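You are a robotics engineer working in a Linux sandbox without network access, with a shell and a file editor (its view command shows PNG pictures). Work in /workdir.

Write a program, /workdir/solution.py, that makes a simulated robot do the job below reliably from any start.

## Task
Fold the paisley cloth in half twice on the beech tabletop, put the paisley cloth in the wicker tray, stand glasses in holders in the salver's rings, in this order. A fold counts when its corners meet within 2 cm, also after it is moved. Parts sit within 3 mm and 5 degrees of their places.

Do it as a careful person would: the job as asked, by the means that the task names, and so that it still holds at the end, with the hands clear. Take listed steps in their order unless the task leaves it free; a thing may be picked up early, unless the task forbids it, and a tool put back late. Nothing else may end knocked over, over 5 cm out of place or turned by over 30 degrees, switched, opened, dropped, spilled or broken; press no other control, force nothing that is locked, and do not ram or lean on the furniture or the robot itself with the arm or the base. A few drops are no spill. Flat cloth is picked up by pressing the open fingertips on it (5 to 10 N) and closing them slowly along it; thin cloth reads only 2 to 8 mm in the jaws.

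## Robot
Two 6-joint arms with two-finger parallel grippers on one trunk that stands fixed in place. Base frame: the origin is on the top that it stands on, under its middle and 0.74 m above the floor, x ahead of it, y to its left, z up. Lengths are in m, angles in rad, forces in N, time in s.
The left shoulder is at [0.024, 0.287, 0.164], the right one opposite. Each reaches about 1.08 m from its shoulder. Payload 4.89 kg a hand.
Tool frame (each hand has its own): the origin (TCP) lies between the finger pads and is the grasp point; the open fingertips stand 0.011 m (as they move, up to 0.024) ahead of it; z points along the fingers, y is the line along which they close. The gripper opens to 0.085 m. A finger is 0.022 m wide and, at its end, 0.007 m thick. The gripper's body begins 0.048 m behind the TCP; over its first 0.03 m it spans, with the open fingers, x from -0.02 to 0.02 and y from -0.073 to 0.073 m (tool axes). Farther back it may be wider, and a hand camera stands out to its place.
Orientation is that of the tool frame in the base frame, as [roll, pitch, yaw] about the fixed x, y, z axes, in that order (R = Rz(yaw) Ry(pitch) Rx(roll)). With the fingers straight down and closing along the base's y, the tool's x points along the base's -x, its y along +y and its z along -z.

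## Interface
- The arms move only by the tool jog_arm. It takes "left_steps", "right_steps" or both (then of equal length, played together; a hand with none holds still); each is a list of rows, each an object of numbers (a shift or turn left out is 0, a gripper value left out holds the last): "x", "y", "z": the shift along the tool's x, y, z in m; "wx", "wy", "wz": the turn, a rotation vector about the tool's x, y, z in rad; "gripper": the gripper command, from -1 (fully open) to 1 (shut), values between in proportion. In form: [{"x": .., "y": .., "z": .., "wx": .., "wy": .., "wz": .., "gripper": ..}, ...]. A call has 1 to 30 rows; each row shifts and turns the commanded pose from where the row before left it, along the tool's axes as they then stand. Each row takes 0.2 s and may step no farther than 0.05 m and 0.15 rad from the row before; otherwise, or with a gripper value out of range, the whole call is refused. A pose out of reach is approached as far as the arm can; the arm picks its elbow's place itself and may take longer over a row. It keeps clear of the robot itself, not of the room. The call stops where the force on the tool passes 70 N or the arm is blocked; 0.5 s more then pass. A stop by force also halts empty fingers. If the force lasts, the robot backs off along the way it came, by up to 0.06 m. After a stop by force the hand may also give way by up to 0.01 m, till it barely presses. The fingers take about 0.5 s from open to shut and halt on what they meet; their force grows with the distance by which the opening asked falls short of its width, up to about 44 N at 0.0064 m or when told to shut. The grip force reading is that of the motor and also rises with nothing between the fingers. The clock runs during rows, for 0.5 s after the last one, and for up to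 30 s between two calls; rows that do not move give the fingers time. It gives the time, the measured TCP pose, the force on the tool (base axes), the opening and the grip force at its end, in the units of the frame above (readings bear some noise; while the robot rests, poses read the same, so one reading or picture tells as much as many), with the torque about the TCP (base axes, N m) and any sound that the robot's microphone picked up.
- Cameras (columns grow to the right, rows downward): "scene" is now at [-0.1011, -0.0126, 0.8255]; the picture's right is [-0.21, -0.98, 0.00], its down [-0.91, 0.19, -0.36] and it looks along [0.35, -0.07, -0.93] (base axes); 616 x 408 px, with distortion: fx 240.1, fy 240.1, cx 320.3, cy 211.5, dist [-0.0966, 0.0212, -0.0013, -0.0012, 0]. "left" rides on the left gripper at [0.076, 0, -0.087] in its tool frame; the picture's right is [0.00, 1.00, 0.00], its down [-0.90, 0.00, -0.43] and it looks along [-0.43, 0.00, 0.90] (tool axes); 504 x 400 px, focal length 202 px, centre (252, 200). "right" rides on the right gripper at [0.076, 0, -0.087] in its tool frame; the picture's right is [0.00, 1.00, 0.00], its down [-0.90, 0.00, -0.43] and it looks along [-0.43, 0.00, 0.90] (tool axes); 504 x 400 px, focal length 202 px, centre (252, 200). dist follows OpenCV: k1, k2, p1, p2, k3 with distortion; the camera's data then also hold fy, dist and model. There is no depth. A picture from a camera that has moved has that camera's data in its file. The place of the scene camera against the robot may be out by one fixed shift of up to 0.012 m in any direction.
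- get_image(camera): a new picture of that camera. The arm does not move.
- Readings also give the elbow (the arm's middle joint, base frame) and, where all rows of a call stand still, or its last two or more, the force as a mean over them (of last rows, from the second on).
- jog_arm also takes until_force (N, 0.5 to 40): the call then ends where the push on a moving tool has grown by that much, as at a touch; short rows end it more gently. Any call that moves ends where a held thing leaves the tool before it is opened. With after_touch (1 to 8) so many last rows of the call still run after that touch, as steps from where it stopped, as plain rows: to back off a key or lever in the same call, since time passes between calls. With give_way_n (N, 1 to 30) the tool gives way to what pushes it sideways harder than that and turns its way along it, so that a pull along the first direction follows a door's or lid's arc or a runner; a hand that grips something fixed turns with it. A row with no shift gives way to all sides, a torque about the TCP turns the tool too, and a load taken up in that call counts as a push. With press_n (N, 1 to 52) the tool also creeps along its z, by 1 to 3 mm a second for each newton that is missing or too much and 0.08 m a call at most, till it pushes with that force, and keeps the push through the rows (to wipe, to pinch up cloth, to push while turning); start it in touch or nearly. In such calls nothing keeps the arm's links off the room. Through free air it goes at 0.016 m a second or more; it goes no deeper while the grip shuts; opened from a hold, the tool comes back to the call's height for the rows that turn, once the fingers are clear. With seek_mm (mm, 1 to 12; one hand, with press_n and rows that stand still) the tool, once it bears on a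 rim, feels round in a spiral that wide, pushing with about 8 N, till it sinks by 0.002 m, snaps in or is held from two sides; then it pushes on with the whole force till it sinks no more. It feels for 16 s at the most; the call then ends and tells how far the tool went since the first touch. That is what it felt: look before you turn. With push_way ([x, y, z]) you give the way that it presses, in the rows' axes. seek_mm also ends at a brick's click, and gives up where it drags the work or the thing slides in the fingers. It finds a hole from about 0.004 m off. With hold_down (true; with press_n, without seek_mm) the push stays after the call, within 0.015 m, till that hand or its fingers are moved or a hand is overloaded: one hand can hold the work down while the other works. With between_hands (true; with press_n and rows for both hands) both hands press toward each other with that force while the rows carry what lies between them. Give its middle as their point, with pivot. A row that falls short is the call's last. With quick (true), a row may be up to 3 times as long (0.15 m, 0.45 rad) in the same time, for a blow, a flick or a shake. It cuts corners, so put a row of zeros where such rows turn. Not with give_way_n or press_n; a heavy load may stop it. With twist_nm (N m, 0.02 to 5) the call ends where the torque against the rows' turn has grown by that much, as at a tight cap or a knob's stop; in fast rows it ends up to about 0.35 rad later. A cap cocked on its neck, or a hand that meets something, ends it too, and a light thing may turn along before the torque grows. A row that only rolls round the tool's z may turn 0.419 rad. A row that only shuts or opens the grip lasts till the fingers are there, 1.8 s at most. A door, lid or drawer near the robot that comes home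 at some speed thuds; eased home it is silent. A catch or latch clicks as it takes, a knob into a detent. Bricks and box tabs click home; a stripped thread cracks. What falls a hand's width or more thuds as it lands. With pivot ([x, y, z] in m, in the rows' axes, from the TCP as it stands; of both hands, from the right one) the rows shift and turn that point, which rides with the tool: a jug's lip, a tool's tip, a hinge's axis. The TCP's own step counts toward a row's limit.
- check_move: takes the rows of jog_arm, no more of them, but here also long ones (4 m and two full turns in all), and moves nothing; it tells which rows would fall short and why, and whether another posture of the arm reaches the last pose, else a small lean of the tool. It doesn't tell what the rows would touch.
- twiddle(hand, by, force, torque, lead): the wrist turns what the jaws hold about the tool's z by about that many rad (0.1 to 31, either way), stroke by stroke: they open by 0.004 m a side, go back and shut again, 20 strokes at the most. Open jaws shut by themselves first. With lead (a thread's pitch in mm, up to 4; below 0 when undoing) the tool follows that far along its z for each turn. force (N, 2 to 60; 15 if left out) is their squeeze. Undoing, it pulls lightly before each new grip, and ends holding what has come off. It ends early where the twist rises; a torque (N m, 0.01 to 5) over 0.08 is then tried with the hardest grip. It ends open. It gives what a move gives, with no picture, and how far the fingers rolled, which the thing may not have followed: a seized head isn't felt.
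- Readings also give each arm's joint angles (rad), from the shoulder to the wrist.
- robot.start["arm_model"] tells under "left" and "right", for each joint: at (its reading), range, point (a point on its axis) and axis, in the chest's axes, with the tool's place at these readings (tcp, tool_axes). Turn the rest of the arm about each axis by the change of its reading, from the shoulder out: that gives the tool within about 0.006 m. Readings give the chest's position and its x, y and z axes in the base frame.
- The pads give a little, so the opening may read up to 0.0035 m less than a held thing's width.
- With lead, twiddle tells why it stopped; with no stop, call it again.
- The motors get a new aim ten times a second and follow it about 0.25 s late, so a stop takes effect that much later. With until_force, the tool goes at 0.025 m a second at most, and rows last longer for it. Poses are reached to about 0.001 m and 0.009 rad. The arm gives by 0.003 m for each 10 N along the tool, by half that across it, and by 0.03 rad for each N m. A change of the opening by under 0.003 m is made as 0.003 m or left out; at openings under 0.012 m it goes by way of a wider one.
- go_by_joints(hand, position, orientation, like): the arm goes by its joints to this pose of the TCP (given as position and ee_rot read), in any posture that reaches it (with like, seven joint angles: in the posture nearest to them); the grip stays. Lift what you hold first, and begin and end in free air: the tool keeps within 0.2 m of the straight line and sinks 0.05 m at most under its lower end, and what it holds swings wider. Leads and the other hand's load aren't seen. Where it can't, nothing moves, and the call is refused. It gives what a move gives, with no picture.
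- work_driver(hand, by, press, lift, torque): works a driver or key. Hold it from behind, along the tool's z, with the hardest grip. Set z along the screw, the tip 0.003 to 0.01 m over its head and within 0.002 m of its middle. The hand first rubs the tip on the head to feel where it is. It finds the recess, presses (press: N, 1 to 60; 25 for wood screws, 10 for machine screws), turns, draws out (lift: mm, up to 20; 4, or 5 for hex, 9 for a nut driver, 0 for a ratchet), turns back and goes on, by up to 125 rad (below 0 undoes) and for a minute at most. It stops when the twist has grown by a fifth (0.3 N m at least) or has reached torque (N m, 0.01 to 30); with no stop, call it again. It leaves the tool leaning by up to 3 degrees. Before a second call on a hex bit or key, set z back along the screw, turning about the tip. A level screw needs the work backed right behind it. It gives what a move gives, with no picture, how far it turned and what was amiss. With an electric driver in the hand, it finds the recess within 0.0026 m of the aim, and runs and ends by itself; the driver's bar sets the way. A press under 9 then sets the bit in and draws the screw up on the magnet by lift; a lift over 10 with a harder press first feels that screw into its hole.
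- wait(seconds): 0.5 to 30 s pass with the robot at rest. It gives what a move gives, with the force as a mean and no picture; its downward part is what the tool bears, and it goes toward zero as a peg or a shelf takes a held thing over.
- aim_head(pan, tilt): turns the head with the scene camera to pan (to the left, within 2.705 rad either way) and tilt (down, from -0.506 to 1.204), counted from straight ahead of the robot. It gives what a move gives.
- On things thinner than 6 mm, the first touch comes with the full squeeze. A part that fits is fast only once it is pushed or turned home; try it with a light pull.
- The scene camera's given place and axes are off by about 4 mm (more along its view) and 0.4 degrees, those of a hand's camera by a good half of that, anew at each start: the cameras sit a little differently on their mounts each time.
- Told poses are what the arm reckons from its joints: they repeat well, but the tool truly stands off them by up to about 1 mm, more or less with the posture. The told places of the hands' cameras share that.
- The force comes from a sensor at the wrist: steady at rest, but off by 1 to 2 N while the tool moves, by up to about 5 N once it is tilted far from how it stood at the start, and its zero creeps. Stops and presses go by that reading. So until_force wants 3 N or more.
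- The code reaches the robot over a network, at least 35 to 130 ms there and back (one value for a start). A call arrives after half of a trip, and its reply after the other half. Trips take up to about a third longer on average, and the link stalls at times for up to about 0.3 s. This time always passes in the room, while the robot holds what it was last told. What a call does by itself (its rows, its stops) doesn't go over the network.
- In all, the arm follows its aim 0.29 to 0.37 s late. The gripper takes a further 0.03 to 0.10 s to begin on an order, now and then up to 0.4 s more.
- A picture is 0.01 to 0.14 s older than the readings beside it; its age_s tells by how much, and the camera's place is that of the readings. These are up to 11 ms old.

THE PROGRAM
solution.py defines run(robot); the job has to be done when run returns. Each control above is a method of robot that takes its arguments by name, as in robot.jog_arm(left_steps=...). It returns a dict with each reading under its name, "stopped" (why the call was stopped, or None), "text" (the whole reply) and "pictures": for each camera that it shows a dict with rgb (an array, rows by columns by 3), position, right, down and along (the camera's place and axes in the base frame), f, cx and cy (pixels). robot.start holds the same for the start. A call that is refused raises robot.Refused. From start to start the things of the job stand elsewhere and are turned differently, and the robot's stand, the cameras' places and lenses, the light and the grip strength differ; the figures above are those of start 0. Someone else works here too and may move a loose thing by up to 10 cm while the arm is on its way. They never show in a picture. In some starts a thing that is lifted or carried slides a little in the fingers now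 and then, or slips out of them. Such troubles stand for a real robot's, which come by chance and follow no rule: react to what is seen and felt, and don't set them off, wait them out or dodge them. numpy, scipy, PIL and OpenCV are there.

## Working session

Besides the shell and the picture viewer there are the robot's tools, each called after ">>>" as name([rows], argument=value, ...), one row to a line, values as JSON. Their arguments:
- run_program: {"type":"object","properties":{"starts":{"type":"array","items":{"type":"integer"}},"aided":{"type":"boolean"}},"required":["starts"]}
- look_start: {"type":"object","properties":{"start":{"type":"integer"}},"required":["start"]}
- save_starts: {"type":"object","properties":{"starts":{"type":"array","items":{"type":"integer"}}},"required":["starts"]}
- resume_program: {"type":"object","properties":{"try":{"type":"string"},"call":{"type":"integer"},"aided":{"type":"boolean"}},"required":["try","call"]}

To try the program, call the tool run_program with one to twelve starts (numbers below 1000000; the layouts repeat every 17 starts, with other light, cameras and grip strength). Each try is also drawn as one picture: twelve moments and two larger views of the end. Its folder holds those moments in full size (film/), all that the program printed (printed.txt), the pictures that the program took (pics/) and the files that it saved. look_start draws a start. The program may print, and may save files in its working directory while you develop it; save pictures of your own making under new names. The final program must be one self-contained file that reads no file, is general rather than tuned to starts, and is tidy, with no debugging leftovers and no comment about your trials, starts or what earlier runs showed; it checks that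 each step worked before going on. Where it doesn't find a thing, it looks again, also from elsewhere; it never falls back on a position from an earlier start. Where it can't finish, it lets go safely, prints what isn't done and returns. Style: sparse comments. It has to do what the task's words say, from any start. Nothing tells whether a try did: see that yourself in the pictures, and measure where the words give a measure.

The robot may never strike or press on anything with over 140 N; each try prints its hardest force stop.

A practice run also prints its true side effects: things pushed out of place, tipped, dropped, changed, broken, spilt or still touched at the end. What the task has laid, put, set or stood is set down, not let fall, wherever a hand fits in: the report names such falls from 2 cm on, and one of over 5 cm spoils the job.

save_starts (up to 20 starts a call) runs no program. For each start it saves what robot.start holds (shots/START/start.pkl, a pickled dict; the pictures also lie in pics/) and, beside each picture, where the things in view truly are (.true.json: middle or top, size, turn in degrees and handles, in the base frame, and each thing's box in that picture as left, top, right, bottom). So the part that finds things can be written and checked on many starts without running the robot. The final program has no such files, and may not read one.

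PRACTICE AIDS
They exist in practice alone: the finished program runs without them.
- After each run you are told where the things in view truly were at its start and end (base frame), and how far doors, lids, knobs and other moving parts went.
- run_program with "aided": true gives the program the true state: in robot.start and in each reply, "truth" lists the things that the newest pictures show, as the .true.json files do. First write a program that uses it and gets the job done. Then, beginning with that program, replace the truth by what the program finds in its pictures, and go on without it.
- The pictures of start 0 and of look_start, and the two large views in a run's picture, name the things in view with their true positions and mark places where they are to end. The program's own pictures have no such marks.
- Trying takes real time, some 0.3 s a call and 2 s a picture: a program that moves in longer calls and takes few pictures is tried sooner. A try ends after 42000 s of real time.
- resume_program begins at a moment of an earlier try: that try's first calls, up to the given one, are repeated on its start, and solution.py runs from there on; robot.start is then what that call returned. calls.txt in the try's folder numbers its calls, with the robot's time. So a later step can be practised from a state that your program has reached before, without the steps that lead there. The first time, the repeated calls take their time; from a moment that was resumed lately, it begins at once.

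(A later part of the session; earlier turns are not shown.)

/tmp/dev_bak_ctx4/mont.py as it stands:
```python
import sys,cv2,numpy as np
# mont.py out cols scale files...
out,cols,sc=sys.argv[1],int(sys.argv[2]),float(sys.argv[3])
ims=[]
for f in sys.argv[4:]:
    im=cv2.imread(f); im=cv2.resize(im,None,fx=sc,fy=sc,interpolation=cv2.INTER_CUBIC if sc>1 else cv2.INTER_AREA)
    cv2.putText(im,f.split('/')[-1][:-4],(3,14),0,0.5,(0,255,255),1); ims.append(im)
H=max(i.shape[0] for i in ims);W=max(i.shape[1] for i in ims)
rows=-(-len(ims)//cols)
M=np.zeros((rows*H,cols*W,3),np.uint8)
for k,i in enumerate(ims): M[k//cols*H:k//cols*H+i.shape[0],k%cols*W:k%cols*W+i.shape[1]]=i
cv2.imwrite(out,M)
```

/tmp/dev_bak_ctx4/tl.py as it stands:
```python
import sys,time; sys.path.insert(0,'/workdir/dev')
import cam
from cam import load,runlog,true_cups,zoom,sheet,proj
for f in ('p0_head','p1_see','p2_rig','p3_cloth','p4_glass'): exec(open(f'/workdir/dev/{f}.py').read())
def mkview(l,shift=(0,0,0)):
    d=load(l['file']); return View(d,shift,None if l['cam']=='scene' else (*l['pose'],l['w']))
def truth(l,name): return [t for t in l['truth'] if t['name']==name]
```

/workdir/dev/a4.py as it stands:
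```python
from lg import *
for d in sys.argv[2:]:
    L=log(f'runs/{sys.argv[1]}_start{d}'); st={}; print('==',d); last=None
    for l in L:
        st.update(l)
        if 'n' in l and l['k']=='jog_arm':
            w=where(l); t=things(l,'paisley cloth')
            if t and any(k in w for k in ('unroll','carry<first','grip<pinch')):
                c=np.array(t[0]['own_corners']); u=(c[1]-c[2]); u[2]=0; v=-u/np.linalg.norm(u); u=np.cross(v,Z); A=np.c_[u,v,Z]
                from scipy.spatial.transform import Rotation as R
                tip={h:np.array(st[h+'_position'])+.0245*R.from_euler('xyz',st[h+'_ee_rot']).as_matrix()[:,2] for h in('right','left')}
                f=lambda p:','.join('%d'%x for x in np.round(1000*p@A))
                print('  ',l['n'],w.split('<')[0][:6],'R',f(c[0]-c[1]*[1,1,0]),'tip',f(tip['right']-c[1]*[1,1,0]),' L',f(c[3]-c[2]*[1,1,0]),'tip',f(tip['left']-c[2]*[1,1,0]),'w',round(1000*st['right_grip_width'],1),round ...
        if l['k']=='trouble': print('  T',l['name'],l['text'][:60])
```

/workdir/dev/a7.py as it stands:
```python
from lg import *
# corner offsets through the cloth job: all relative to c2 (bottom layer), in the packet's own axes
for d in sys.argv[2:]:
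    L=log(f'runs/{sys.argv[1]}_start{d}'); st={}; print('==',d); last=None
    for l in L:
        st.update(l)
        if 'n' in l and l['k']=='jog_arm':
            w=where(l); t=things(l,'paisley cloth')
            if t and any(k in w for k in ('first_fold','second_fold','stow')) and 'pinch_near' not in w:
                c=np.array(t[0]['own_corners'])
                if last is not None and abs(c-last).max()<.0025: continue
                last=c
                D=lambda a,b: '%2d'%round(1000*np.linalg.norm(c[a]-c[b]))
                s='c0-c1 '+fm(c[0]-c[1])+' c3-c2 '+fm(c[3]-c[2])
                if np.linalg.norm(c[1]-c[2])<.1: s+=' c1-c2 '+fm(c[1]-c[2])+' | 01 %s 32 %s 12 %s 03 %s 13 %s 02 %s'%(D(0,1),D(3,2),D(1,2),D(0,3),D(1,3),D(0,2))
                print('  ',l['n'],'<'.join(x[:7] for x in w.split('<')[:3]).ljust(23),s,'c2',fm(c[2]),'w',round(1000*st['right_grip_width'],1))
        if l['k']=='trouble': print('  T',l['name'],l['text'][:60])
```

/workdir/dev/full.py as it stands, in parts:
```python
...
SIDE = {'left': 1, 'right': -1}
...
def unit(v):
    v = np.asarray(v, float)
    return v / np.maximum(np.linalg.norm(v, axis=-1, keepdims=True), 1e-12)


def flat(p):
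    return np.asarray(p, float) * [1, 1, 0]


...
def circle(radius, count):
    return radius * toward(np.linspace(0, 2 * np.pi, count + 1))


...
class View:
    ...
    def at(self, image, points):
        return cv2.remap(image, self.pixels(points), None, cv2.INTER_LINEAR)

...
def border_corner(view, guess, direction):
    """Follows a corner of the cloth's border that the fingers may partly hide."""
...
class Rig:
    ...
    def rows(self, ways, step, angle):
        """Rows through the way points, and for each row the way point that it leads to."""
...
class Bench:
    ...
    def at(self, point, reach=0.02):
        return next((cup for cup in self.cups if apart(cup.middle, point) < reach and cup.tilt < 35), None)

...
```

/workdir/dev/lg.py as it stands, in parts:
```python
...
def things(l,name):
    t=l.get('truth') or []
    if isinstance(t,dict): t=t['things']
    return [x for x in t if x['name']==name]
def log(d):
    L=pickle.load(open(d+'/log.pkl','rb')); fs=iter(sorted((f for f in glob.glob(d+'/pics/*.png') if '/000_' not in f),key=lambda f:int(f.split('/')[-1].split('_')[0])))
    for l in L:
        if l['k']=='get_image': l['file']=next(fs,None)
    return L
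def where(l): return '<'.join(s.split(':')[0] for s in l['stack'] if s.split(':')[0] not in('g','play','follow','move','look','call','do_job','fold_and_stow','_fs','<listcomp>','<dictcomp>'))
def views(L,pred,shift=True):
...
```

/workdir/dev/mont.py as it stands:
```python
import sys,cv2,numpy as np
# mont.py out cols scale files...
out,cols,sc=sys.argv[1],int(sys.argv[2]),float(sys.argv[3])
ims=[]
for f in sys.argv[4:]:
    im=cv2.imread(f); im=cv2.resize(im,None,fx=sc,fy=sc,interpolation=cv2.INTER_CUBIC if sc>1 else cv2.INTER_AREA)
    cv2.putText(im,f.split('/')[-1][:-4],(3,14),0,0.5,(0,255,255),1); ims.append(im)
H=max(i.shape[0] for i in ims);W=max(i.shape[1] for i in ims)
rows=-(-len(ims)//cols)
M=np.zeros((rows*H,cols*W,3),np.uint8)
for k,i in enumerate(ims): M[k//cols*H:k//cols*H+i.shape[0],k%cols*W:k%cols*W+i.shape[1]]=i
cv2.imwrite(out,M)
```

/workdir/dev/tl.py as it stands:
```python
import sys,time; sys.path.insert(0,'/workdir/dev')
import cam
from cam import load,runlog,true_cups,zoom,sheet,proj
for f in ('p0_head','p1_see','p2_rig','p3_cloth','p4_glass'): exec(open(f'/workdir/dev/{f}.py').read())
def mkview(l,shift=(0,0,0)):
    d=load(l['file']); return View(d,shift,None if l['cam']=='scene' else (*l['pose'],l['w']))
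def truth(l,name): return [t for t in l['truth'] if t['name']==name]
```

```bash
cd /workdir/dev; python3 a7.py 020 14 13 6 1 16 | cut -c1-170
```

```text
== 14
   99 carry<first_f           c0-c1 -117,13,93 c3-c2 -116,4,95 c2 536,-10,1 w 2.2
   102 carry<first_f           c0-c1 -25,6,11 c3-c2 -39,2,11 c2 540,-11,1 w 2.2
   105 carry<first_f           c0-c1 -27,7,11 c3-c2 -40,4,12 c2 544,-11,1 w 2.2
   106 unroll<unroll<first_f   c0-c1 -27,7,7 c3-c2 -40,1,8 c2 543,-10,1 w 2.2
   107 bear<unroll<unroll      c0-c1 -25,7,3 c3-c2 -39,2,5 c2 542,-11,1 w 2.2
   108 unroll<unroll<first_f   c0-c1 8,0,11 c3-c2 -4,-3,14 c2 544,-12,1 w 48.5
   109 lift_of<unroll<unroll   c0-c1 11,1,6 c3-c2 -4,-3,13 c2 544,-12,1 w 48.1
   120 drag<second_            c0-c1 13,1,3 c3-c2 -4,-3,14 c2 438,-74,1 w 70.3
   130 clamp<clamp_o<second_   c0-c1 13,1,3 c3-c2 -4,-3,14 c2 438,-74,1 w 3.0
   131 carry<second_           c0-c1 11,11,-4 c3-c2 -4,-3,14 c2 438,-74,1 w 3.0
   133 carry<second_           c0-c1 13,3,-8 c3-c2 -1,-2,4 c1-c2 -8,-16,35 | 01 15 32  5 12 39 03 26 13 35 02 31 c2 438,-69,1 w 3.0
   134 second_                 c0-c1 12,1,-2 c3-c2 1,-2,2 c1-c2 -6,-3,5 | 01 12 32  3 12  8 03  6 13  7 02  7 c2 438,-70,1 w 15.5
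   141 drag<stow               c0-c1 -11,0,-3 c3-c2 -1,2,2 c1-c2 5,4,5 | 01 12 32  3 12  8 03  6 13  7 02  8 c2 278,-457,1 w 50.0
   150 drag<clamp_o<stow       c0-c1 -11,-1,-4 c3-c2 1,-2,10 c1-c2 5,-1,15 | 01 11 32 10 12 16 03  6 13  7 02 12 c2 277,-467,-10 w 60.3
   157 clamp<clamp_o<stow      c0-c1 -11,-1,-5 c3-c2 -2,2,1 c1-c2 3,4,7 | 01 12 32  3 12  9 03  6 13  8 02  9 c2 281,-472,0 w 4.4
   161 stow                    c0-c1 4,-11,-16 c3-c2 -25,-9,9 c1-c2 -32,4,23 | 01 20 32 28 12 39 03  5 13 20 02 30 c2 336,-402,206 w 4.1
   184 stow                    c0-c1 6,-10,-16 c3-c2 -33,-1,6 c1-c2 -41,11,17 | 01 20 32 34 12 46 03  6 13 18 02 35 c2 678,-240,200 w 4.1
   186 stow                    c0-c1 -11,0,-5 c3-c2 -50,23,17 c1-c2 -48,25,23 | 01 12 32 58 12 59 03  9 13  7 02 67 c2 666,-392,6 w 4.1
   187 stow                    c0-c1 -10,-1,-4 c3-c2 -52,21,7 c1-c2 -50,25,10 | 01 11 32 57 12 57 03  8 13  5 02 65 c2 667,-391,6 w 21.8
== 13
   70 carry<first_f           c0-c1 -115,-13,92 c3-c2 -117,-21,95 c2 489,26,1 w 2.5
   73 carry<first_f           c0-c1 -28,-1,11 c3-c2 -35,-9,12 c2 489,27,1 w 2.5
   76 carry<first_f           c0-c1 -32,-1,12 c3-c2 -34,-8,12 c2 489,27,1 w 2.5
   77 unroll<unroll<first_f   c0-c1 -32,-1,6 c3-c2 -32,-9,8 c2 487,28,1 w 2.5
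   78 bear<unroll<unroll      c0-c1 -32,-1,3 c3-c2 -31,-8,6 c2 486,27,1 w 2.5
   80 unroll<unroll<first_f   c0-c1 5,-1,5 c3-c2 4,-4,13 c2 488,25,1 w 48.5
   93 drag<second_            c0-c1 6,-1,3 c3-c2 4,-4,12 c2 463,-71,1 w 70.5
   102 clamp<clamp_o<second_   c0-c1 8,-1,4 c3-c2 5,-5,11 c2 463,-71,1 w 2.7
   103 carry<second_           c0-c1 8,11,-2 c3-c2 5,-5,11 c2 463,-71,1 w 2.5
   105 carry<second_           c0-c1 7,6,-7 c3-c2 6,-4,5 c1-c2 3,-20,36 | 01 11 32  9 12 41 03 26 13 35 02 34 c2 463,-70,1 w 2.5
   106 second_                 c0-c1 6,4,-5 c3-c2 7,-4,0 c1-c2 3,-6,7 | 01  9 32  8 12  9 03  4 13  8 02 10 c2 463,-70,1 w 15.5
  T second_fold the right hand cannot get a view of the place
== 6
   87 carry<first_f           c0-c1 -117,-1,93 c3-c2 -115,-19,94 c2 398,28,1 w 2.8
   90 carry<first_f           c0-c1 -30,7,11 c3-c2 -31,-8,12 c2 395,25,1 w 3.2
   93 carry<first_f           c0-c1 -30,6,11 c3-c2 -33,-8,12 c2 392,26,1 w 3.2
   94 unroll<first_f          c0-c1 -30,7,11 c3-c2 -31,-7,11 c2 403,25,1 w 3.2
   95 unroll<unroll<first_f   c0-c1 -25,7,6 c3-c2 -31,-7,11 c2 403,25,1 w 2.8
   96 bear<unroll<unroll      c0-c1 -25,8,2 c3-c2 -30,-6,10 c2 403,25,1 w 2.8
   97 unroll<unroll<first_f   c0-c1 4,1,16 c3-c2 7,-8,14 c2 407,25,1 w 48.0
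   98 lift_of<unroll<unroll   c0-c1 12,1,7 c3-c2 8,-9,13 c2 405,25,1 w 47.6
   107 bear<press<nudge        c0-c1 12,1,7 c3-c2 11,-8,3 c2 406,24,1 w 85.2
   108 grip<pinch<nudge        c0-c1 13,0,7 c3-c2 -8,-7,1 c2 405,22,1 w 85.2
   109 nudge<first_f           c0-c1 18,10,6 c3-c2 -35,0,2 c2 409,22,1 w 85.2
   110 grip<nudge<first_f      c0-c1 18,10,6 c3-c2 -28,3,2 c2 423,20,1 w 85.2
   121 bear<press<drag         c0-c1 18,10,6 c3-c2 -28,5,4 c2 417,23,1 w 70.8
   123 drag<second_            c0-c1 19,9,8 c3-c2 -27,7,4 c2 387,-74,1 w 70.8
   132 clamp<clamp_o<second_   c0-c1 19,8,4 c3-c2 -27,7,4 c2 387,-74,1 w 2.8
   133 carry<second_           c0-c1 19,6,-9 c3-c2 -27,7,4 c2 387,-74,1 w 2.4
   135 carry<second_           c0-c1 15,11,-20 c3-c2 -23,8,4 c1-c2 -34,-3,35 | 01 27 32 25 12 49 03 12 13 34 02 25 c2 387,-71,1 w 2.4
   136 second_                 c0-c1 18,-3,-4 c3-c2 -23,8,3 c1-c2 -35,11,12 | 01 19 32 25 12 39 03  8 13 15 02 21 c2 387,-71,1 w 15.6
   143 drag<stow               c0-c1 -18,2,-4 c3-c2 23,-6,3 c1-c2 34,-8,9 | 01 18 32 24 12 36 03  7 13 13 02 18 c2 223,-450,1 w 47.2
   152 drag<clamp_o<stow       c0-c1 -17,1,-5 c3-c2 23,-6,2 c1-c2 34,-8,11 | 01 18 32 23 12 37 03  7 13 15 02 19 c2 223,-462,1 w 60.4
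   159 clamp<clamp_o<stow      c0-c1 -18,2,-7 c3-c2 23,-4,7 c1-c2 33,-8,14 | 01 19 32 24 12 37 03  7 13 13 02 18 c2 223,-462,1 w 4.0
   163 stow                    c0-c1 -18,-1,-7 c3-c2 -40,24,41 c1-c2 -28,24,51 | 01 19 32 62 12 63 03  7 13 15 02 68 c2 284,-408,207 w 4.0
   169 stow                    c0-c1 -18,-1,-6 c3-c2 -16,28,35 c1-c2 -5,29,45 | 01 19 32 48 12 54 03  8 13 15 02 53 c2 549,-170,216 w 4.0
   171 stow                    c0-c1 -18,-4,-6 c3-c2 21,3,10 c1-c2 33,6,17 | 01 19 32 24 12 37 03  6 13 14 02 19 c2 511,-330,26 w 4.0
   172 stow                    c0-c1 -16,1,-5 c3-c2 21,-8,2 c1-c2 33,-4,8 | 01 17 32 22 12 34 03  6 13 14 02 17 c2 509,-335,6 w 22.0
== 1
   113 carry<first_f           c0-c1 -120,3,92 c3-c2 -116,-7,94 c2 422,-11,1 w 2.3
   116 carry<first_f           c0-c1 -44,0,11 c3-c2 -34,-6,12 c2 420,-8,1 w 2.3
   119 carry<first_f           c0-c1 -45,-1,11 c3-c2 -32,-2,11 c2 416,-7,1 w 2.3
   120 unroll<first_f          c0-c1 -62,1,10 c3-c2 -30,-5,11 c2 398,-2,1 w 2.3
   121 unroll<unroll<first_f   c0-c1 -63,1,6 c3-c2 -28,-8,7 c2 394,-1,1 w 2.3
   122 bear<unroll<unroll      c0-c1 -62,1,2 c3-c2 -26,-9,6 c2 393,1,1 w 2.3
   124 unroll<unroll<first_f   c0-c1 -61,0,2 c3-c2 -26,-8,3 c2 395,0,1 w 48.8
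   125 lift_of<unroll<unroll   c0-c1 -70,4,2 c3-c2 -47,-5,6 c2 395,-1,1 w 48.3
   134 bear<press<nudge        c0-c1 -70,4,2 c3-c2 -57,-7,6 c2 397,-1,1 w 85.1
   135 grip<pinch<nudge        c0-c1 -71,2,2 c3-c2 -42,-1,24 c2 390,-6,1 w 85.1
   136 nudge<first_f           c0-c1 -70,11,2 c3-c2 -50,-8,25 c2 430,6,1 w 85.1
   137 grip<nudge<first_f      c0-c1 -70,11,2 c3-c2 -55,-4,12 c2 436,3,1 w 85.1
   138 lift_of<nudge<first_f   c0-c1 -70,11,2 c3-c2 -57,-1,13 c2 436,3,1 w 85.1
   148 grip<pinch<nudge        c0-c1 -35,13,4 c3-c2 -57,-2,12 c2 436,-2,1 w 12.4
   149 nudge<first_f           c0-c1 -38,10,7 c3-c2 -57,-3,11 c2 432,-25,1 w 12.4
   150 grip<nudge<first_f      c0-c1 -69,6,6 c3-c2 -57,-4,11 c2 433,-24,1 w 46.0
   161 grip<pinch<nudge        c0-c1 -69,3,8 c3-c2 -46,-6,25 c2 426,-25,1 w 85.1
   162 nudge<first_f           c0-c1 -71,2,8 c3-c2 -47,-12,17 c2 429,6,11 w 85.1
   163 grip<nudge<first_f      c0-c1 -72,3,7 c3-c2 -60,-4,12 c2 446,2,1 w 85.1
   173 press<drag<second_      c0-c1 -75,4,10 c3-c2 -62,-2,14 c2 445,1,1 w 70.4
   174 bear<press<drag         c0-c1 -72,3,0 c3-c2 -64,-3,11 c2 445,1,1 w 71.3
   175 drag<second_            c0-c1 -73,-2,4 c3-c2 -63,-6,11 c2 372,-76,1 w 70.8
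   184 clamp<clamp_o<second_   c0-c1 -82,-1,7 c3-c2 -63,-6,12 c2 372,-76,1 w 3.9
   185 carry<second_           c0-c1 -83,6,3 c3-c2 -63,-6,12 c2 372,-76,1 w 3.7
   187 carry<second_           c0-c1 -83,2,0 c3-c2 -63,-6,10 c1-c2 18,-28,34 | 01 83 32 64 12 47 03 31 13 87 02 78 c2 371,-74,1 w 3.7
   188 second_                 c0-c1 -85,14,12 c3-c2 -63,-6,8 c1-c2 21,-23,0 | 01 87 32 64 12 31 03  5 13 86 02 65 c2 371,-74,1 w 15.6
  T second_fold the corners of the second fold do not meet
== 16
   116 carry<first_f           c0-c1 -119,7,94 c3-c2 -117,-6,93 c2 428,-22,1 w 2.3
   119 carry<first_f           c0-c1 -28,6,12 c3-c2 -36,-5,13 c2 426,-22,1 w 2.3
   122 carry<first_f           c0-c1 -28,7,12 c3-c2 -36,-5,12 c2 426,-21,1 w 2.3
   123 unroll<first_f          c0-c1 -28,10,12 c3-c2 -37,1,11 c2 426,-13,1 w 2.3
   124 unroll<unroll<first_f   c0-c1 -25,10,7 c3-c2 -34,-1,8 c2 424,-11,1 w 2.3
   125 bear<unroll<unroll      c0-c1 -25,10,3 c3-c2 -33,-1,7 c2 423,-11,1 w 2.3
   128 unroll<unroll<first_f   c0-c1 9,5,8 c3-c2 1,-2,16 c2 426,-14,1 w 48.5
   138 bear<press<nudge        c0-c1 11,4,1 c3-c2 1,-1,15 c2 426,-14,1 w 46.5
   139 grip<pinch<nudge        c0-c1 -6,0,1 c3-c2 1,-1,15 c2 429,-24,1 w 2.3
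   140 nudge<first_f           c0-c1 -22,-5,1 c3-c2 6,-8,15 c2 428,-25,1 w 2.3
   141 grip<nudge<first_f      c0-c1 -1,-5,6 c3-c2 5,-9,15 c2 428,-25,1 w 45.9
   142 lift_of<nudge<first_f   c0-c1 -1,-5,2 c3-c2 5,-9,15 c2 428,-25,1 w 45.9
   151 bear<press<nudge        c0-c1 -1,-5,2 c3-c2 11,-9,3 c2 428,-25,1 w 84.8
   152 grip<pinch<nudge        c0-c1 -1,-6,2 c3-c2 6,-8,2 c2 413,-25,1 w 84.8
   153 nudge<first_f           c0-c1 -1,-6,2 c3-c2 6,-8,2 c2 400,-13,1 w 84.8
   154 grip<nudge<first_f      c0-c1 -1,-6,2 c3-c2 4,-9,4 c2 425,-19,1 w 84.8
   155 lift_of<nudge<first_f   c0-c1 -1,-6,2 c3-c2 1,-4,3 c2 429,-17,1 w 84.8
   165 grip<pinch<nudge        c0-c1 -10,-6,2 c3-c2 1,-3,2 c2 429,-17,1 w 2.3
   166 nudge<first_f           c0-c1 -31,-10,0 c3-c2 4,-7,3 c2 429,-25,1 w 2.3
   167 grip<nudge<first_f      c0-c1 -18,-14,2 c3-c2 4,-7,3 c2 429,-25,1 w 46.5
   178 bear<press<drag         c0-c1 -18,-13,1 c3-c2 4,-7,3 c2 429,-25,1 w 70.9
   179 drag<second_            c0-c1 -16,-15,1 c3-c2 4,-8,3 c2 338,-69,1 w 70.9
   180 lift_of<drag<second_    c0-c1 -17,-16,1 c3-c2 4,-7,3 c2 337,-70,1 w 70.3
   188 clamp<clamp_o<second_   c0-c1 -13,-12,11 c3-c2 4,-7,3 c2 337,-70,1 w 2.3
   189 carry<second_           c0-c1 -12,8,13 c3-c2 4,-7,3 c2 337,-70,1 w 2.3
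   191 carry<second_           c0-c1 -13,13,9 c3-c2 6,-6,7 c1-c2 15,-22,22 | 01 20 32 11 12 34 03 25 13 24 02 32 c2 338,-65,1 w 2.3
   192 second_                 c0-c1 -16,20,0 c3-c2 6,-6,3 c1-c2 16,-15,3 | 01 25 32  9 12 22 03 12 13 14 02  6 c2 338,-65,1 w 15.5
   199 drag<stow               c0-c1 15,-19,-1 c3-c2 -6,6,2 c1-c2 -17,16,2 | 01 24 32  9 12 23 03 11 13 14 02  4 c2 206,-457,1 w 50.5
   208 drag<clamp_o<stow       c0-c1 14,-20,-2 c3-c2 -6,4,11 c1-c2 -16,13,11 | 01 24 32 13 12 23 03 12 13 13 02 12 c2 206,-465,-8 w 60.7
   215 clamp<clamp_o<stow      c0-c1 15,-18,10 c3-c2 -6,6,5 c1-c2 -18,16,8 | 01 25 32 10 12 25 03 16 13 15 02 18 c2 207,-467,-1 w 3.6
   219 stow                    c0-c1 14,-7,17 c3-c2 -20,20,12 c1-c2 -29,26,12 | 01 23 32 30 12 41 03 18 13 11 02 38 c2 220,-397,234 w 3.3
   225 stow                    c0-c1 15,-5,17 c3-c2 -19,15,10 c1-c2 -28,21,11 | 01 23 32 26 12 37 03 19 13 11 02 35 c2 494,-226,239 w 3.3
   227 stow                    c0-c1 17,-1,22 c3-c2 -12,12,4 c1-c2 -25,20,1 | 01 28 32 17 12 32 03 20 13 16 02 31 c2 515,-376,23 w 3.3
   228 stow                    c0-c1 18,-24,0 c3-c2 -11,12,2 c1-c2 -22,26,1 | 01 30 32 16 12 34 03 12 13 18 02  4 c2 511,-380,6 w 22.4
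```

```bash
cd /workdir; F=""; for d in 3 5 7 9 14 15; do F="$F $(ls runs/020_start$d/pics/*_left.png | sort -t/ -k4 -n | tail -1)"; done; echo $F; python3 dev/mont.py /tmp/m.png 3 1 $F
```

```text
runs/020_start3/pics/179_left.png runs/020_start5/pics/191_left.png runs/020_start7/pics/189_left.png runs/020_start9/pics/231_left.png runs/020_start14/pics/220_left.png runs/020_start15/pics/188_left.png
```

View /tmp/m.png

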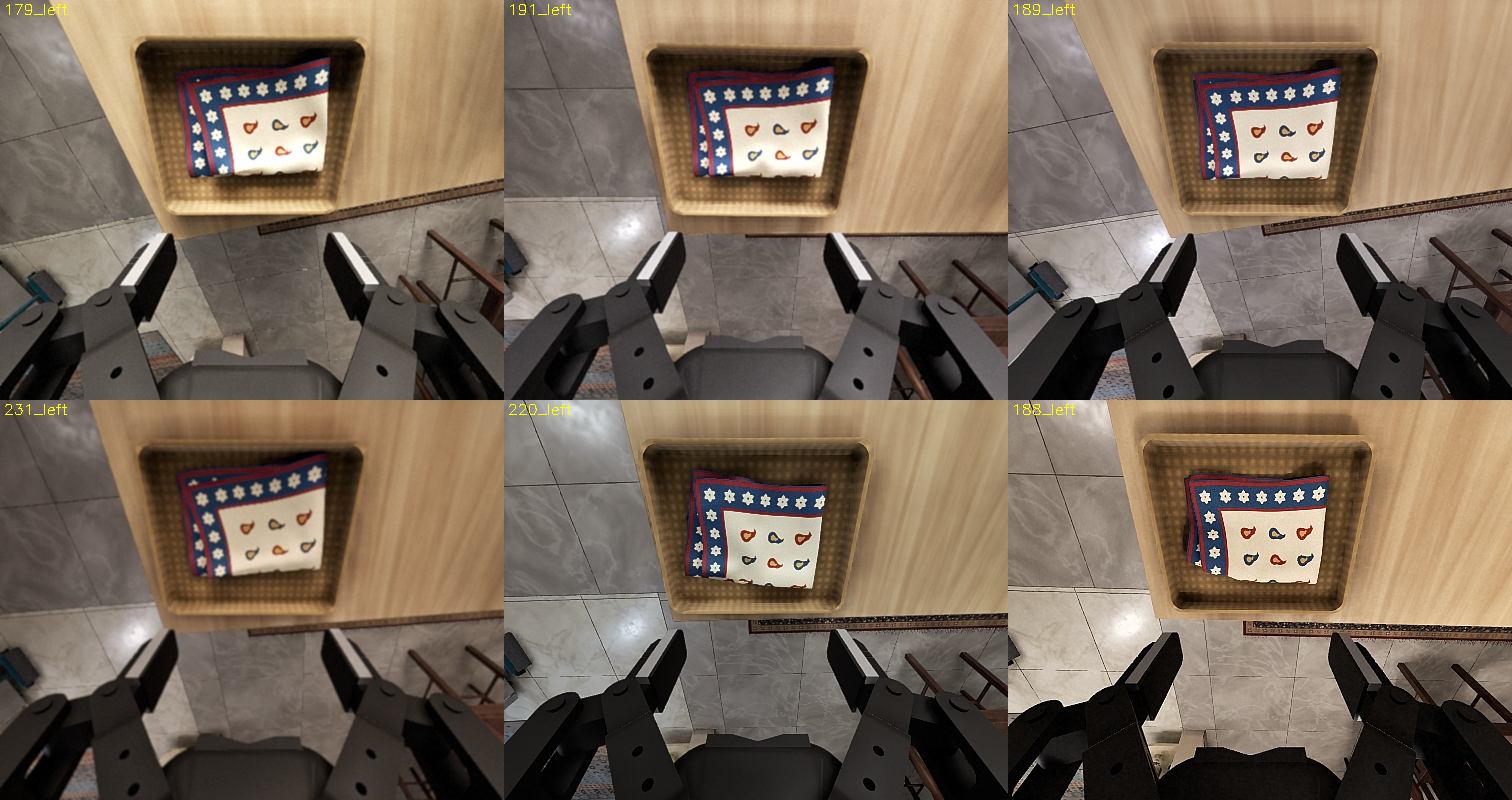

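```bash
cd /workdir/dev; cat > t21.py <<'E'
from lg import *
from tl import *
import cv2
run=sys.argv[1]; rows=[]
for d in sys.argv[2:]:
    L=log(f'runs/{run}_start{d}'); tiles=[]
    for pred,pick in ((lambda l: where(l).startswith('look_down<clamp_overhang<second'),-1),(lambda l: where(l).startswith('look_down<second_fold'),-1),(lambda l: where(l).startswith('look_down<clamp_overhang<stow'),-1),(lambda l: where(l).startswith('look_down<stow'),-1)):
        ls=[l for l in L if l['k']=='get_image' and pred(l)]
        if not ls: tiles.append(np.zeros((300,330,3),np.uint8)); continue
        view=views(L,lambda l:l is ls[pick])[0]; t=things(ls[pick],'paisley cloth')[0]; m=flat(t['centre'])
        if not tiles: m=m-0.09*V
        a,b=np.meshgrid(np.arange(165,-165,-1)*.001,np.arange(150,-150,-1)*.001)
        plan=m+a[...,None]*V+b[...,None]*U+(0.004+0.005*(len(tiles)==3))*Z
        im=np.uint8(view.at(view.rgb,plan)).copy()
        for k,c in enumerate(t['own_corners']):
            x,y=165-1000*(c-m)@V,150-1000*(c-m)@U; cv2.circle(im,(int(x),int(y)),2,(0,255,0),-1)
        cv2.putText(im,d,(3,15),0,.5,(255,255,0)); tiles.append(im)
    rows.append(np.hstack(tiles))
cv2.imwrite('/tmp/m.png',np.vstack(rows)[...,::-1])
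E
python3 t21.py 020 3 5 9 15
```

```text
(no output)
```

View /tmp/m.png

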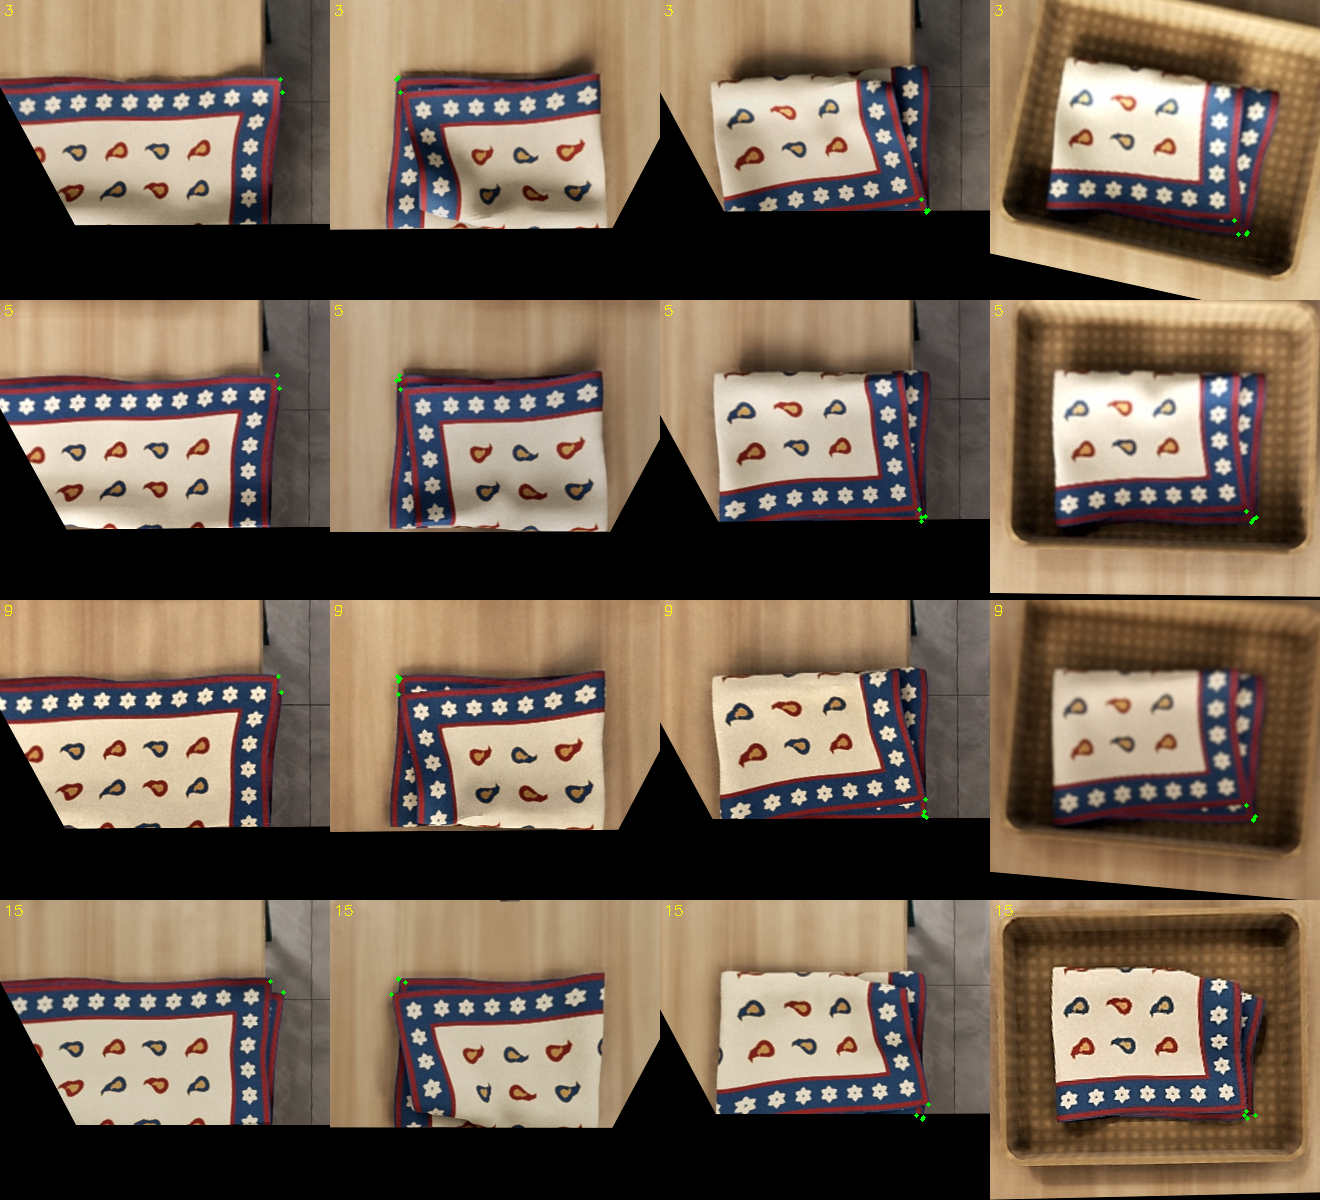

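```bash
cd /workdir/dev; cat > t22.py <<'E'
from lg import *
from tl import *
for d in '3 5 7 13 14 15 16'.split():
    L=log(f'runs/020_start{d}')
    ls=[l for l in L if l['k']=='get_image' and where(l).startswith('look_down<locate')][:2]
    sh=[l for l in L if l['k']=='get_image'][-1]['shift']['left']
    for l in ls: l['shift']={'left':sh}
    vs=views(L,lambda l:any(l is m for m in ls))
    c=np.array(things(ls[0],'paisley cloth')[0]['own_corners']); v=unit(flat(c[2]-c[1])); u=np.cross(v,Z); m=flat(c.mean(0))
    a,b=np.meshgrid(np.arange(-180,180)*.001,np.arange(-230,230)*.001,indexing='ij')
    plan=m+a[...,None]*u+b[...,None]*v+.001*Z
    dy=np.max([w.at(w.dyed,plan) for w in vs],0)>.5
    dy=cv2.morphologyEx(np.uint8(dy),cv2.MORPH_CLOSE,np.ones((5,5))); n,lab,st,_=cv2.connectedComponentsWithStats(dy); dy=lab==1+np.argmax(st[1:,4])
    print(d,'corners',[tuple(np.round(1000*(p-m)@np.c_[u,v]).astype(int)) for p in c] if d=='3' else '')
    R=range(40,330,20); C=range(40,430,30)
    f=lambda x:' '.join('%4d'%k for k in x)
    print('  right',f([np.argmax(dy[r])-230 for r in R])); print('  left ',f([229-np.argmax(dy[r,::-1]) for r in R]))
    if d in('3','5'): print('  near ',f([np.argmax(dy[:,k])-180 for k in C])); print('  far  ',f([179-np.argmax(dy[::-1,k]) for k in C]))
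E
python3 t22.py
```

```text
3 corners [(np.int64(-151), np.int64(-203)), (np.int64(151), np.int64(-200)), (np.int64(151), np.int64(203)), (np.int64(-151), np.int64(199))]
  right -202 -197 -192 -190 -186 -187 -187 -192 -192 -192 -191 -192 -193 -195 -197
  left   197  198  198  200  202  205  207  207  205  201  199  199  199  200  199
  near  -150 -149 -146 -143 -143 -144 -144 -142 -141 -140 -142 -146 -149
  far    150  150  149  149  150  153  156  157  155  153  151  151  151
5 corners 
  right -199 -197 -193 -191 -188 -188 -189 -191 -192 -192 -192 -192 -193 -196 -198
  left   198  198  198  200  203  205  207  207  205  202  200  199  199  200  199
  near  -149 -149 -147 -144 -143 -144 -143 -142 -141 -140 -142 -146 -148
  far    149  149  149  148  149  152  156  157  155  153  151  151  151
7 corners 
  right -202 -200 -197 -194 -190 -191 -192 -194 -195 -194 -194 -194 -195 -198 -200
  left   197  197  198  200  202  205  207  207  204  202  201  200  201  201  201
13 corners 
  right -203 -201 -197 -193 -191 -190 -191 -193 -193 -193 -193 -193 -194 -196 -199
  left   196  197  198  200  202  205  207  207  205  202  200  200  200  201  201
14 corners 
  right -202 -200 -196 -193 -191 -190 -191 -193 -193 -193 -193 -193 -194 -196 -199
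  left   196  196  197  198  201  204  205  206  204  202  200  199  199  200  200
15 corners 
  right -202 -200 -196 -192 -190 -190 -190 -193 -193 -193 -192 -192 -193 -196 -198
  left   199  199  200  201  204  207  208  208  207  204  202  201  202  202  202
16 corners 
  right -201 -198 -194 -190 -188 -189 -190 -191 -192 -191 -192 -191 -193 -195 -197
  left   200  201  201  203  205  208  209  209  207  204  203  202  202  203  203
```

```bash
cd /workdir/dev; python3 a4.py 020 1 6 13 15 16 | grep -v unroll; cat > t20.py <<'E'
from lg import *
from tl import *
for d in '1 3 5 6 7 9 13 14 15 16'.split():
    L=log(f'runs/020_start{d}')
    pred=lambda l: where(l).startswith('first_fold')
    ls=[l for l in L if l['k']=='get_image' and pred(l)]
    vs=views(L,pred); out=[]
    for l,view in zip(ls,vs):
        c=np.array(things(l,'paisley cloth')[0]['own_corners']); v=unit(flat(c[2]-c[1])); u=np.cross(v,Z)
        h=l['kw']['camera']; t=c[2] if h=='left' else c[1]
        es=np.array([border_corner(view,t+a*u+b*v,u+SIDE[h]*v) for a in(-.015,0,.015) for b in (-.012,0,.012)])
        e=1000*(es-t)@np.c_[u,v]
        out.append(h[0]+' %.1f,%.1f'%tuple(np.median(e,0))+' ±%.1f'%np.ptp(e,axis=0).max())
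    print(d,out,ls[1]['file'])
E
python3 t20.py
```

```text
== 1
   112 grip R -266,-1,1 tip -263,20,1  L -261,-11,1 tip -261,-25,1 w 2.3 2.3
   113 carry R -120,-4,93 tip -118,17,93  L -115,-14,95 tip -115,-27,95 w 2.3 2.3
   116 carry R -44,-1,12 tip -42,20,12  L -34,-7,13 tip -34,-21,13 w 2.3 2.3
   119 carry R -45,-1,12 tip -42,21,13  L -32,-2,12 tip -32,-16,11 w 2.3 2.3
   122 bear R -62,5,3 tip -59,25,3  L -27,-8,7 tip -27,-21,5 w 2.3 2.3
   123 bear R -62,5,3 tip -59,25,3  L -27,-8,6 tip -27,-21,4 w 2.3 2.3
   125 lift_o R -70,7,3 tip -36,20,74  L -48,-3,7 tip -6,-22,73 w 48.3 48.1
   135 grip R -71,7,3 tip -33,65,109  L -42,2,25 tip -50,-23,3 w 85.1 6.9
   148 grip R -37,8,12 tip -38,43,2  L -57,-10,13 tip -45,-86,108 w 12.4 84.9
   161 grip R -69,1,9 tip -40,85,109  L -46,-7,26 tip -49,-31,3 w 85.1 3.7
  T second_fold the corners of the second fold do not meet
== 6
   86 grip R -263,4,1 tip -261,20,1  L -263,-13,2 tip -262,-24,1 w 2.8 2.4
   87 carry R -117,5,94 tip -115,21,95  L -116,-13,95 tip -116,-24,94 w 2.8 2.4
   90 carry R -29,8,12 tip -28,24,12  L -31,-7,13 tip -31,-19,13 w 3.2 2.4
   93 carry R -30,7,12 tip -29,23,13  L -33,-7,13 tip -33,-18,12 w 3.2 2.4
   96 bear R -25,8,3 tip -24,23,3  L -30,-7,11 tip -29,-18,10 w 2.8 2.4
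   98 lift_o R 12,1,8 tip -2,24,73  L 8,-9,14 tip -7,-16,72 w 47.6 48.0
   108 grip R 13,0,8 tip -25,75,108  L -8,-7,2 tip -26,-29,2 w 85.2 2.4
== 13
   69 grip R -263,-1,1 tip -262,20,1  L -260,-11,1 tip -260,-28,1 w 2.5 2.5
   70 carry R -115,-3,93 tip -114,19,93  L -118,-10,96 tip -118,-28,96 w 2.5 2.5
   73 carry R -28,1,12 tip -27,22,12  L -35,-7,13 tip -34,-24,12 w 2.5 2.5
   76 carry R -32,1,13 tip -32,22,13  L -34,-6,13 tip -33,-25,12 w 2.5 2.5
   78 bear R -32,1,4 tip -31,23,4  L -32,-6,7 tip -30,-24,5 w 2.5 2.5
   79 bear R -32,1,4 tip -31,23,4  L -31,-6,6 tip -30,-24,4 w 2.5 2.5
   81 lift_o R 6,0,5 tip -8,23,72  L 4,-5,12 tip -8,-21,73 w 48.0 48.0
  T second_fold the right hand cannot get a view of the place
== 15
   70 grip R -263,-2,1 tip -262,20,1  L -262,-9,1 tip -261,-26,1 w 2.3 2.3
   71 carry R -117,-3,95 tip -116,18,94  L -118,-10,97 tip -117,-26,96 w 2.3 2.3
   74 carry R -33,3,16 tip -32,25,15  L -36,-3,13 tip -35,-21,12 w 2.3 2.3
   77 carry R -35,4,15 tip -35,25,14  L -36,-2,13 tip -35,-18,12 w 2.3 2.3
   79 bear R -23,11,4 tip -23,32,3  L -36,5,7 tip -35,-12,6 w 2.3 2.3
   80 bear R -23,11,4 tip -23,32,3  L -35,5,6 tip -34,-12,4 w 2.3 2.3
   81 bear R -22,10,4 tip -23,32,3  L -35,4,6 tip -34,-12,4 w 2.3 2.3
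   83 lift_o R 11,13,15 tip -1,33,70  L 0,6,11 tip -12,-9,73 w 48.1 47.6
== 16
   115 grip R -264,0,2 tip -262,21,1  L -263,-13,2 tip -262,-25,1 w 2.3 2.3
   116 carry R -119,0,95 tip -118,21,94  L -117,-13,94 tip -117,-24,94 w 2.3 2.3
   119 carry R -28,4,13 tip -27,25,12  L -36,-8,14 tip -35,-19,13 w 2.3 2.3
   122 carry R -29,4,13 tip -28,26,12  L -35,-8,13 tip -35,-19,12 w 2.3 2.3
   125 bear R -26,8,4 tip -26,28,4  L -32,-4,8 tip -32,-15,6 w 2.3 2.3
   126 bear R -26,8,4 tip -26,28,4  L -31,-4,6 tip -30,-15,5 w 2.3 2.3
   127 bear R -26,8,4 tip -26,28,4  L -32,-4,6 tip -31,-15,4 w 2.3 2.3
   129 lift_o R 9,5,8 tip -3,29,73  L 2,-1,16 tip -10,-12,72 w 48.5 48.5
   139 grip R -6,-1,2 tip -24,21,2  L 2,-1,16 tip -33,-76,109 w 2.3 85.1
   152 grip R -1,-6,3 tip -20,65,108  L 7,-7,3 tip -15,-28,2 w 84.8 5.0
   165 grip R -9,-7,3 tip -28,21,2  L 2,-3,3 tip -31,-83,109 w 2.3 84.8
1 ['l -3.8,-1.5 ±0.4', 'r -2.5,2.7 ±0.5', 'l -3.0,0.6 ±1.0', 'r -3.7,2.5 ±1.2'] runs/020_start1/pics/133_right.png
3 ['l -3.0,-4.1 ±0.6', 'r -4.1,2.9 ±0.9', 'l -1.0,-3.0 ±0.7', 'r -3.1,2.0 ±0.9'] runs/020_start3/pics/092_right.png
5 ['l -3.0,-5.1 ±0.7', 'r -3.7,2.8 ±0.9', 'l -1.7,-2.3 ±0.9', 'r -3.3,3.2 ±0.4'] runs/020_start5/pics/106_right.png
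6 ['l -3.0,-2.0 ±0.5', 'r -2.8,2.4 ±0.3', 'l -3.4,1.1 ±0.9', 'r -3.1,1.8 ±0.9'] runs/020_start6/pics/109_right.png
7 ['l -4.2,-3.7 ±0.7', 'r -4.2,2.3 ±0.9', 'l -3.7,-2.5 ±0.9', 'r -2.6,1.5 ±0.8'] runs/020_start7/pics/102_right.png
9 ['l -3.8,-3.6 ±0.7', 'r -2.3,3.4 ±1.2', 'l -2.0,-2.5 ±1.0', 'r -2.1,2.5 ±0.9'] runs/020_start9/pics/147_right.png
13 ['l -2.4,-5.0 ±0.7', 'r -3.4,2.6 ±0.8', 'l -1.0,-3.9 ±1.0', 'r -2.8,2.3 ±0.8'] runs/020_start13/pics/091_right.png
14 ['l -3.2,-4.3 ±1.0', 'r -3.8,2.9 ±0.7', 'l -2.4,-2.1 ±0.9', 'r -2.4,1.4 ±0.9'] runs/020_start14/pics/116_right.png
15 ['l -2.5,-1.2 ±0.3', 'r -2.6,3.4 ±0.8', 'l -2.0,1.0 ±0.4', 'r -2.7,2.3 ±0.9'] runs/020_start15/pics/092_right.png
16 ['l -5.0,-1.6 ±0.2', 'r -2.4,4.6 ±0.7', 'l -3.6,0.9 ±0.6', 'r -2.8,2.8 ±1.0'] runs/020_start16/pics/136_right.png
```

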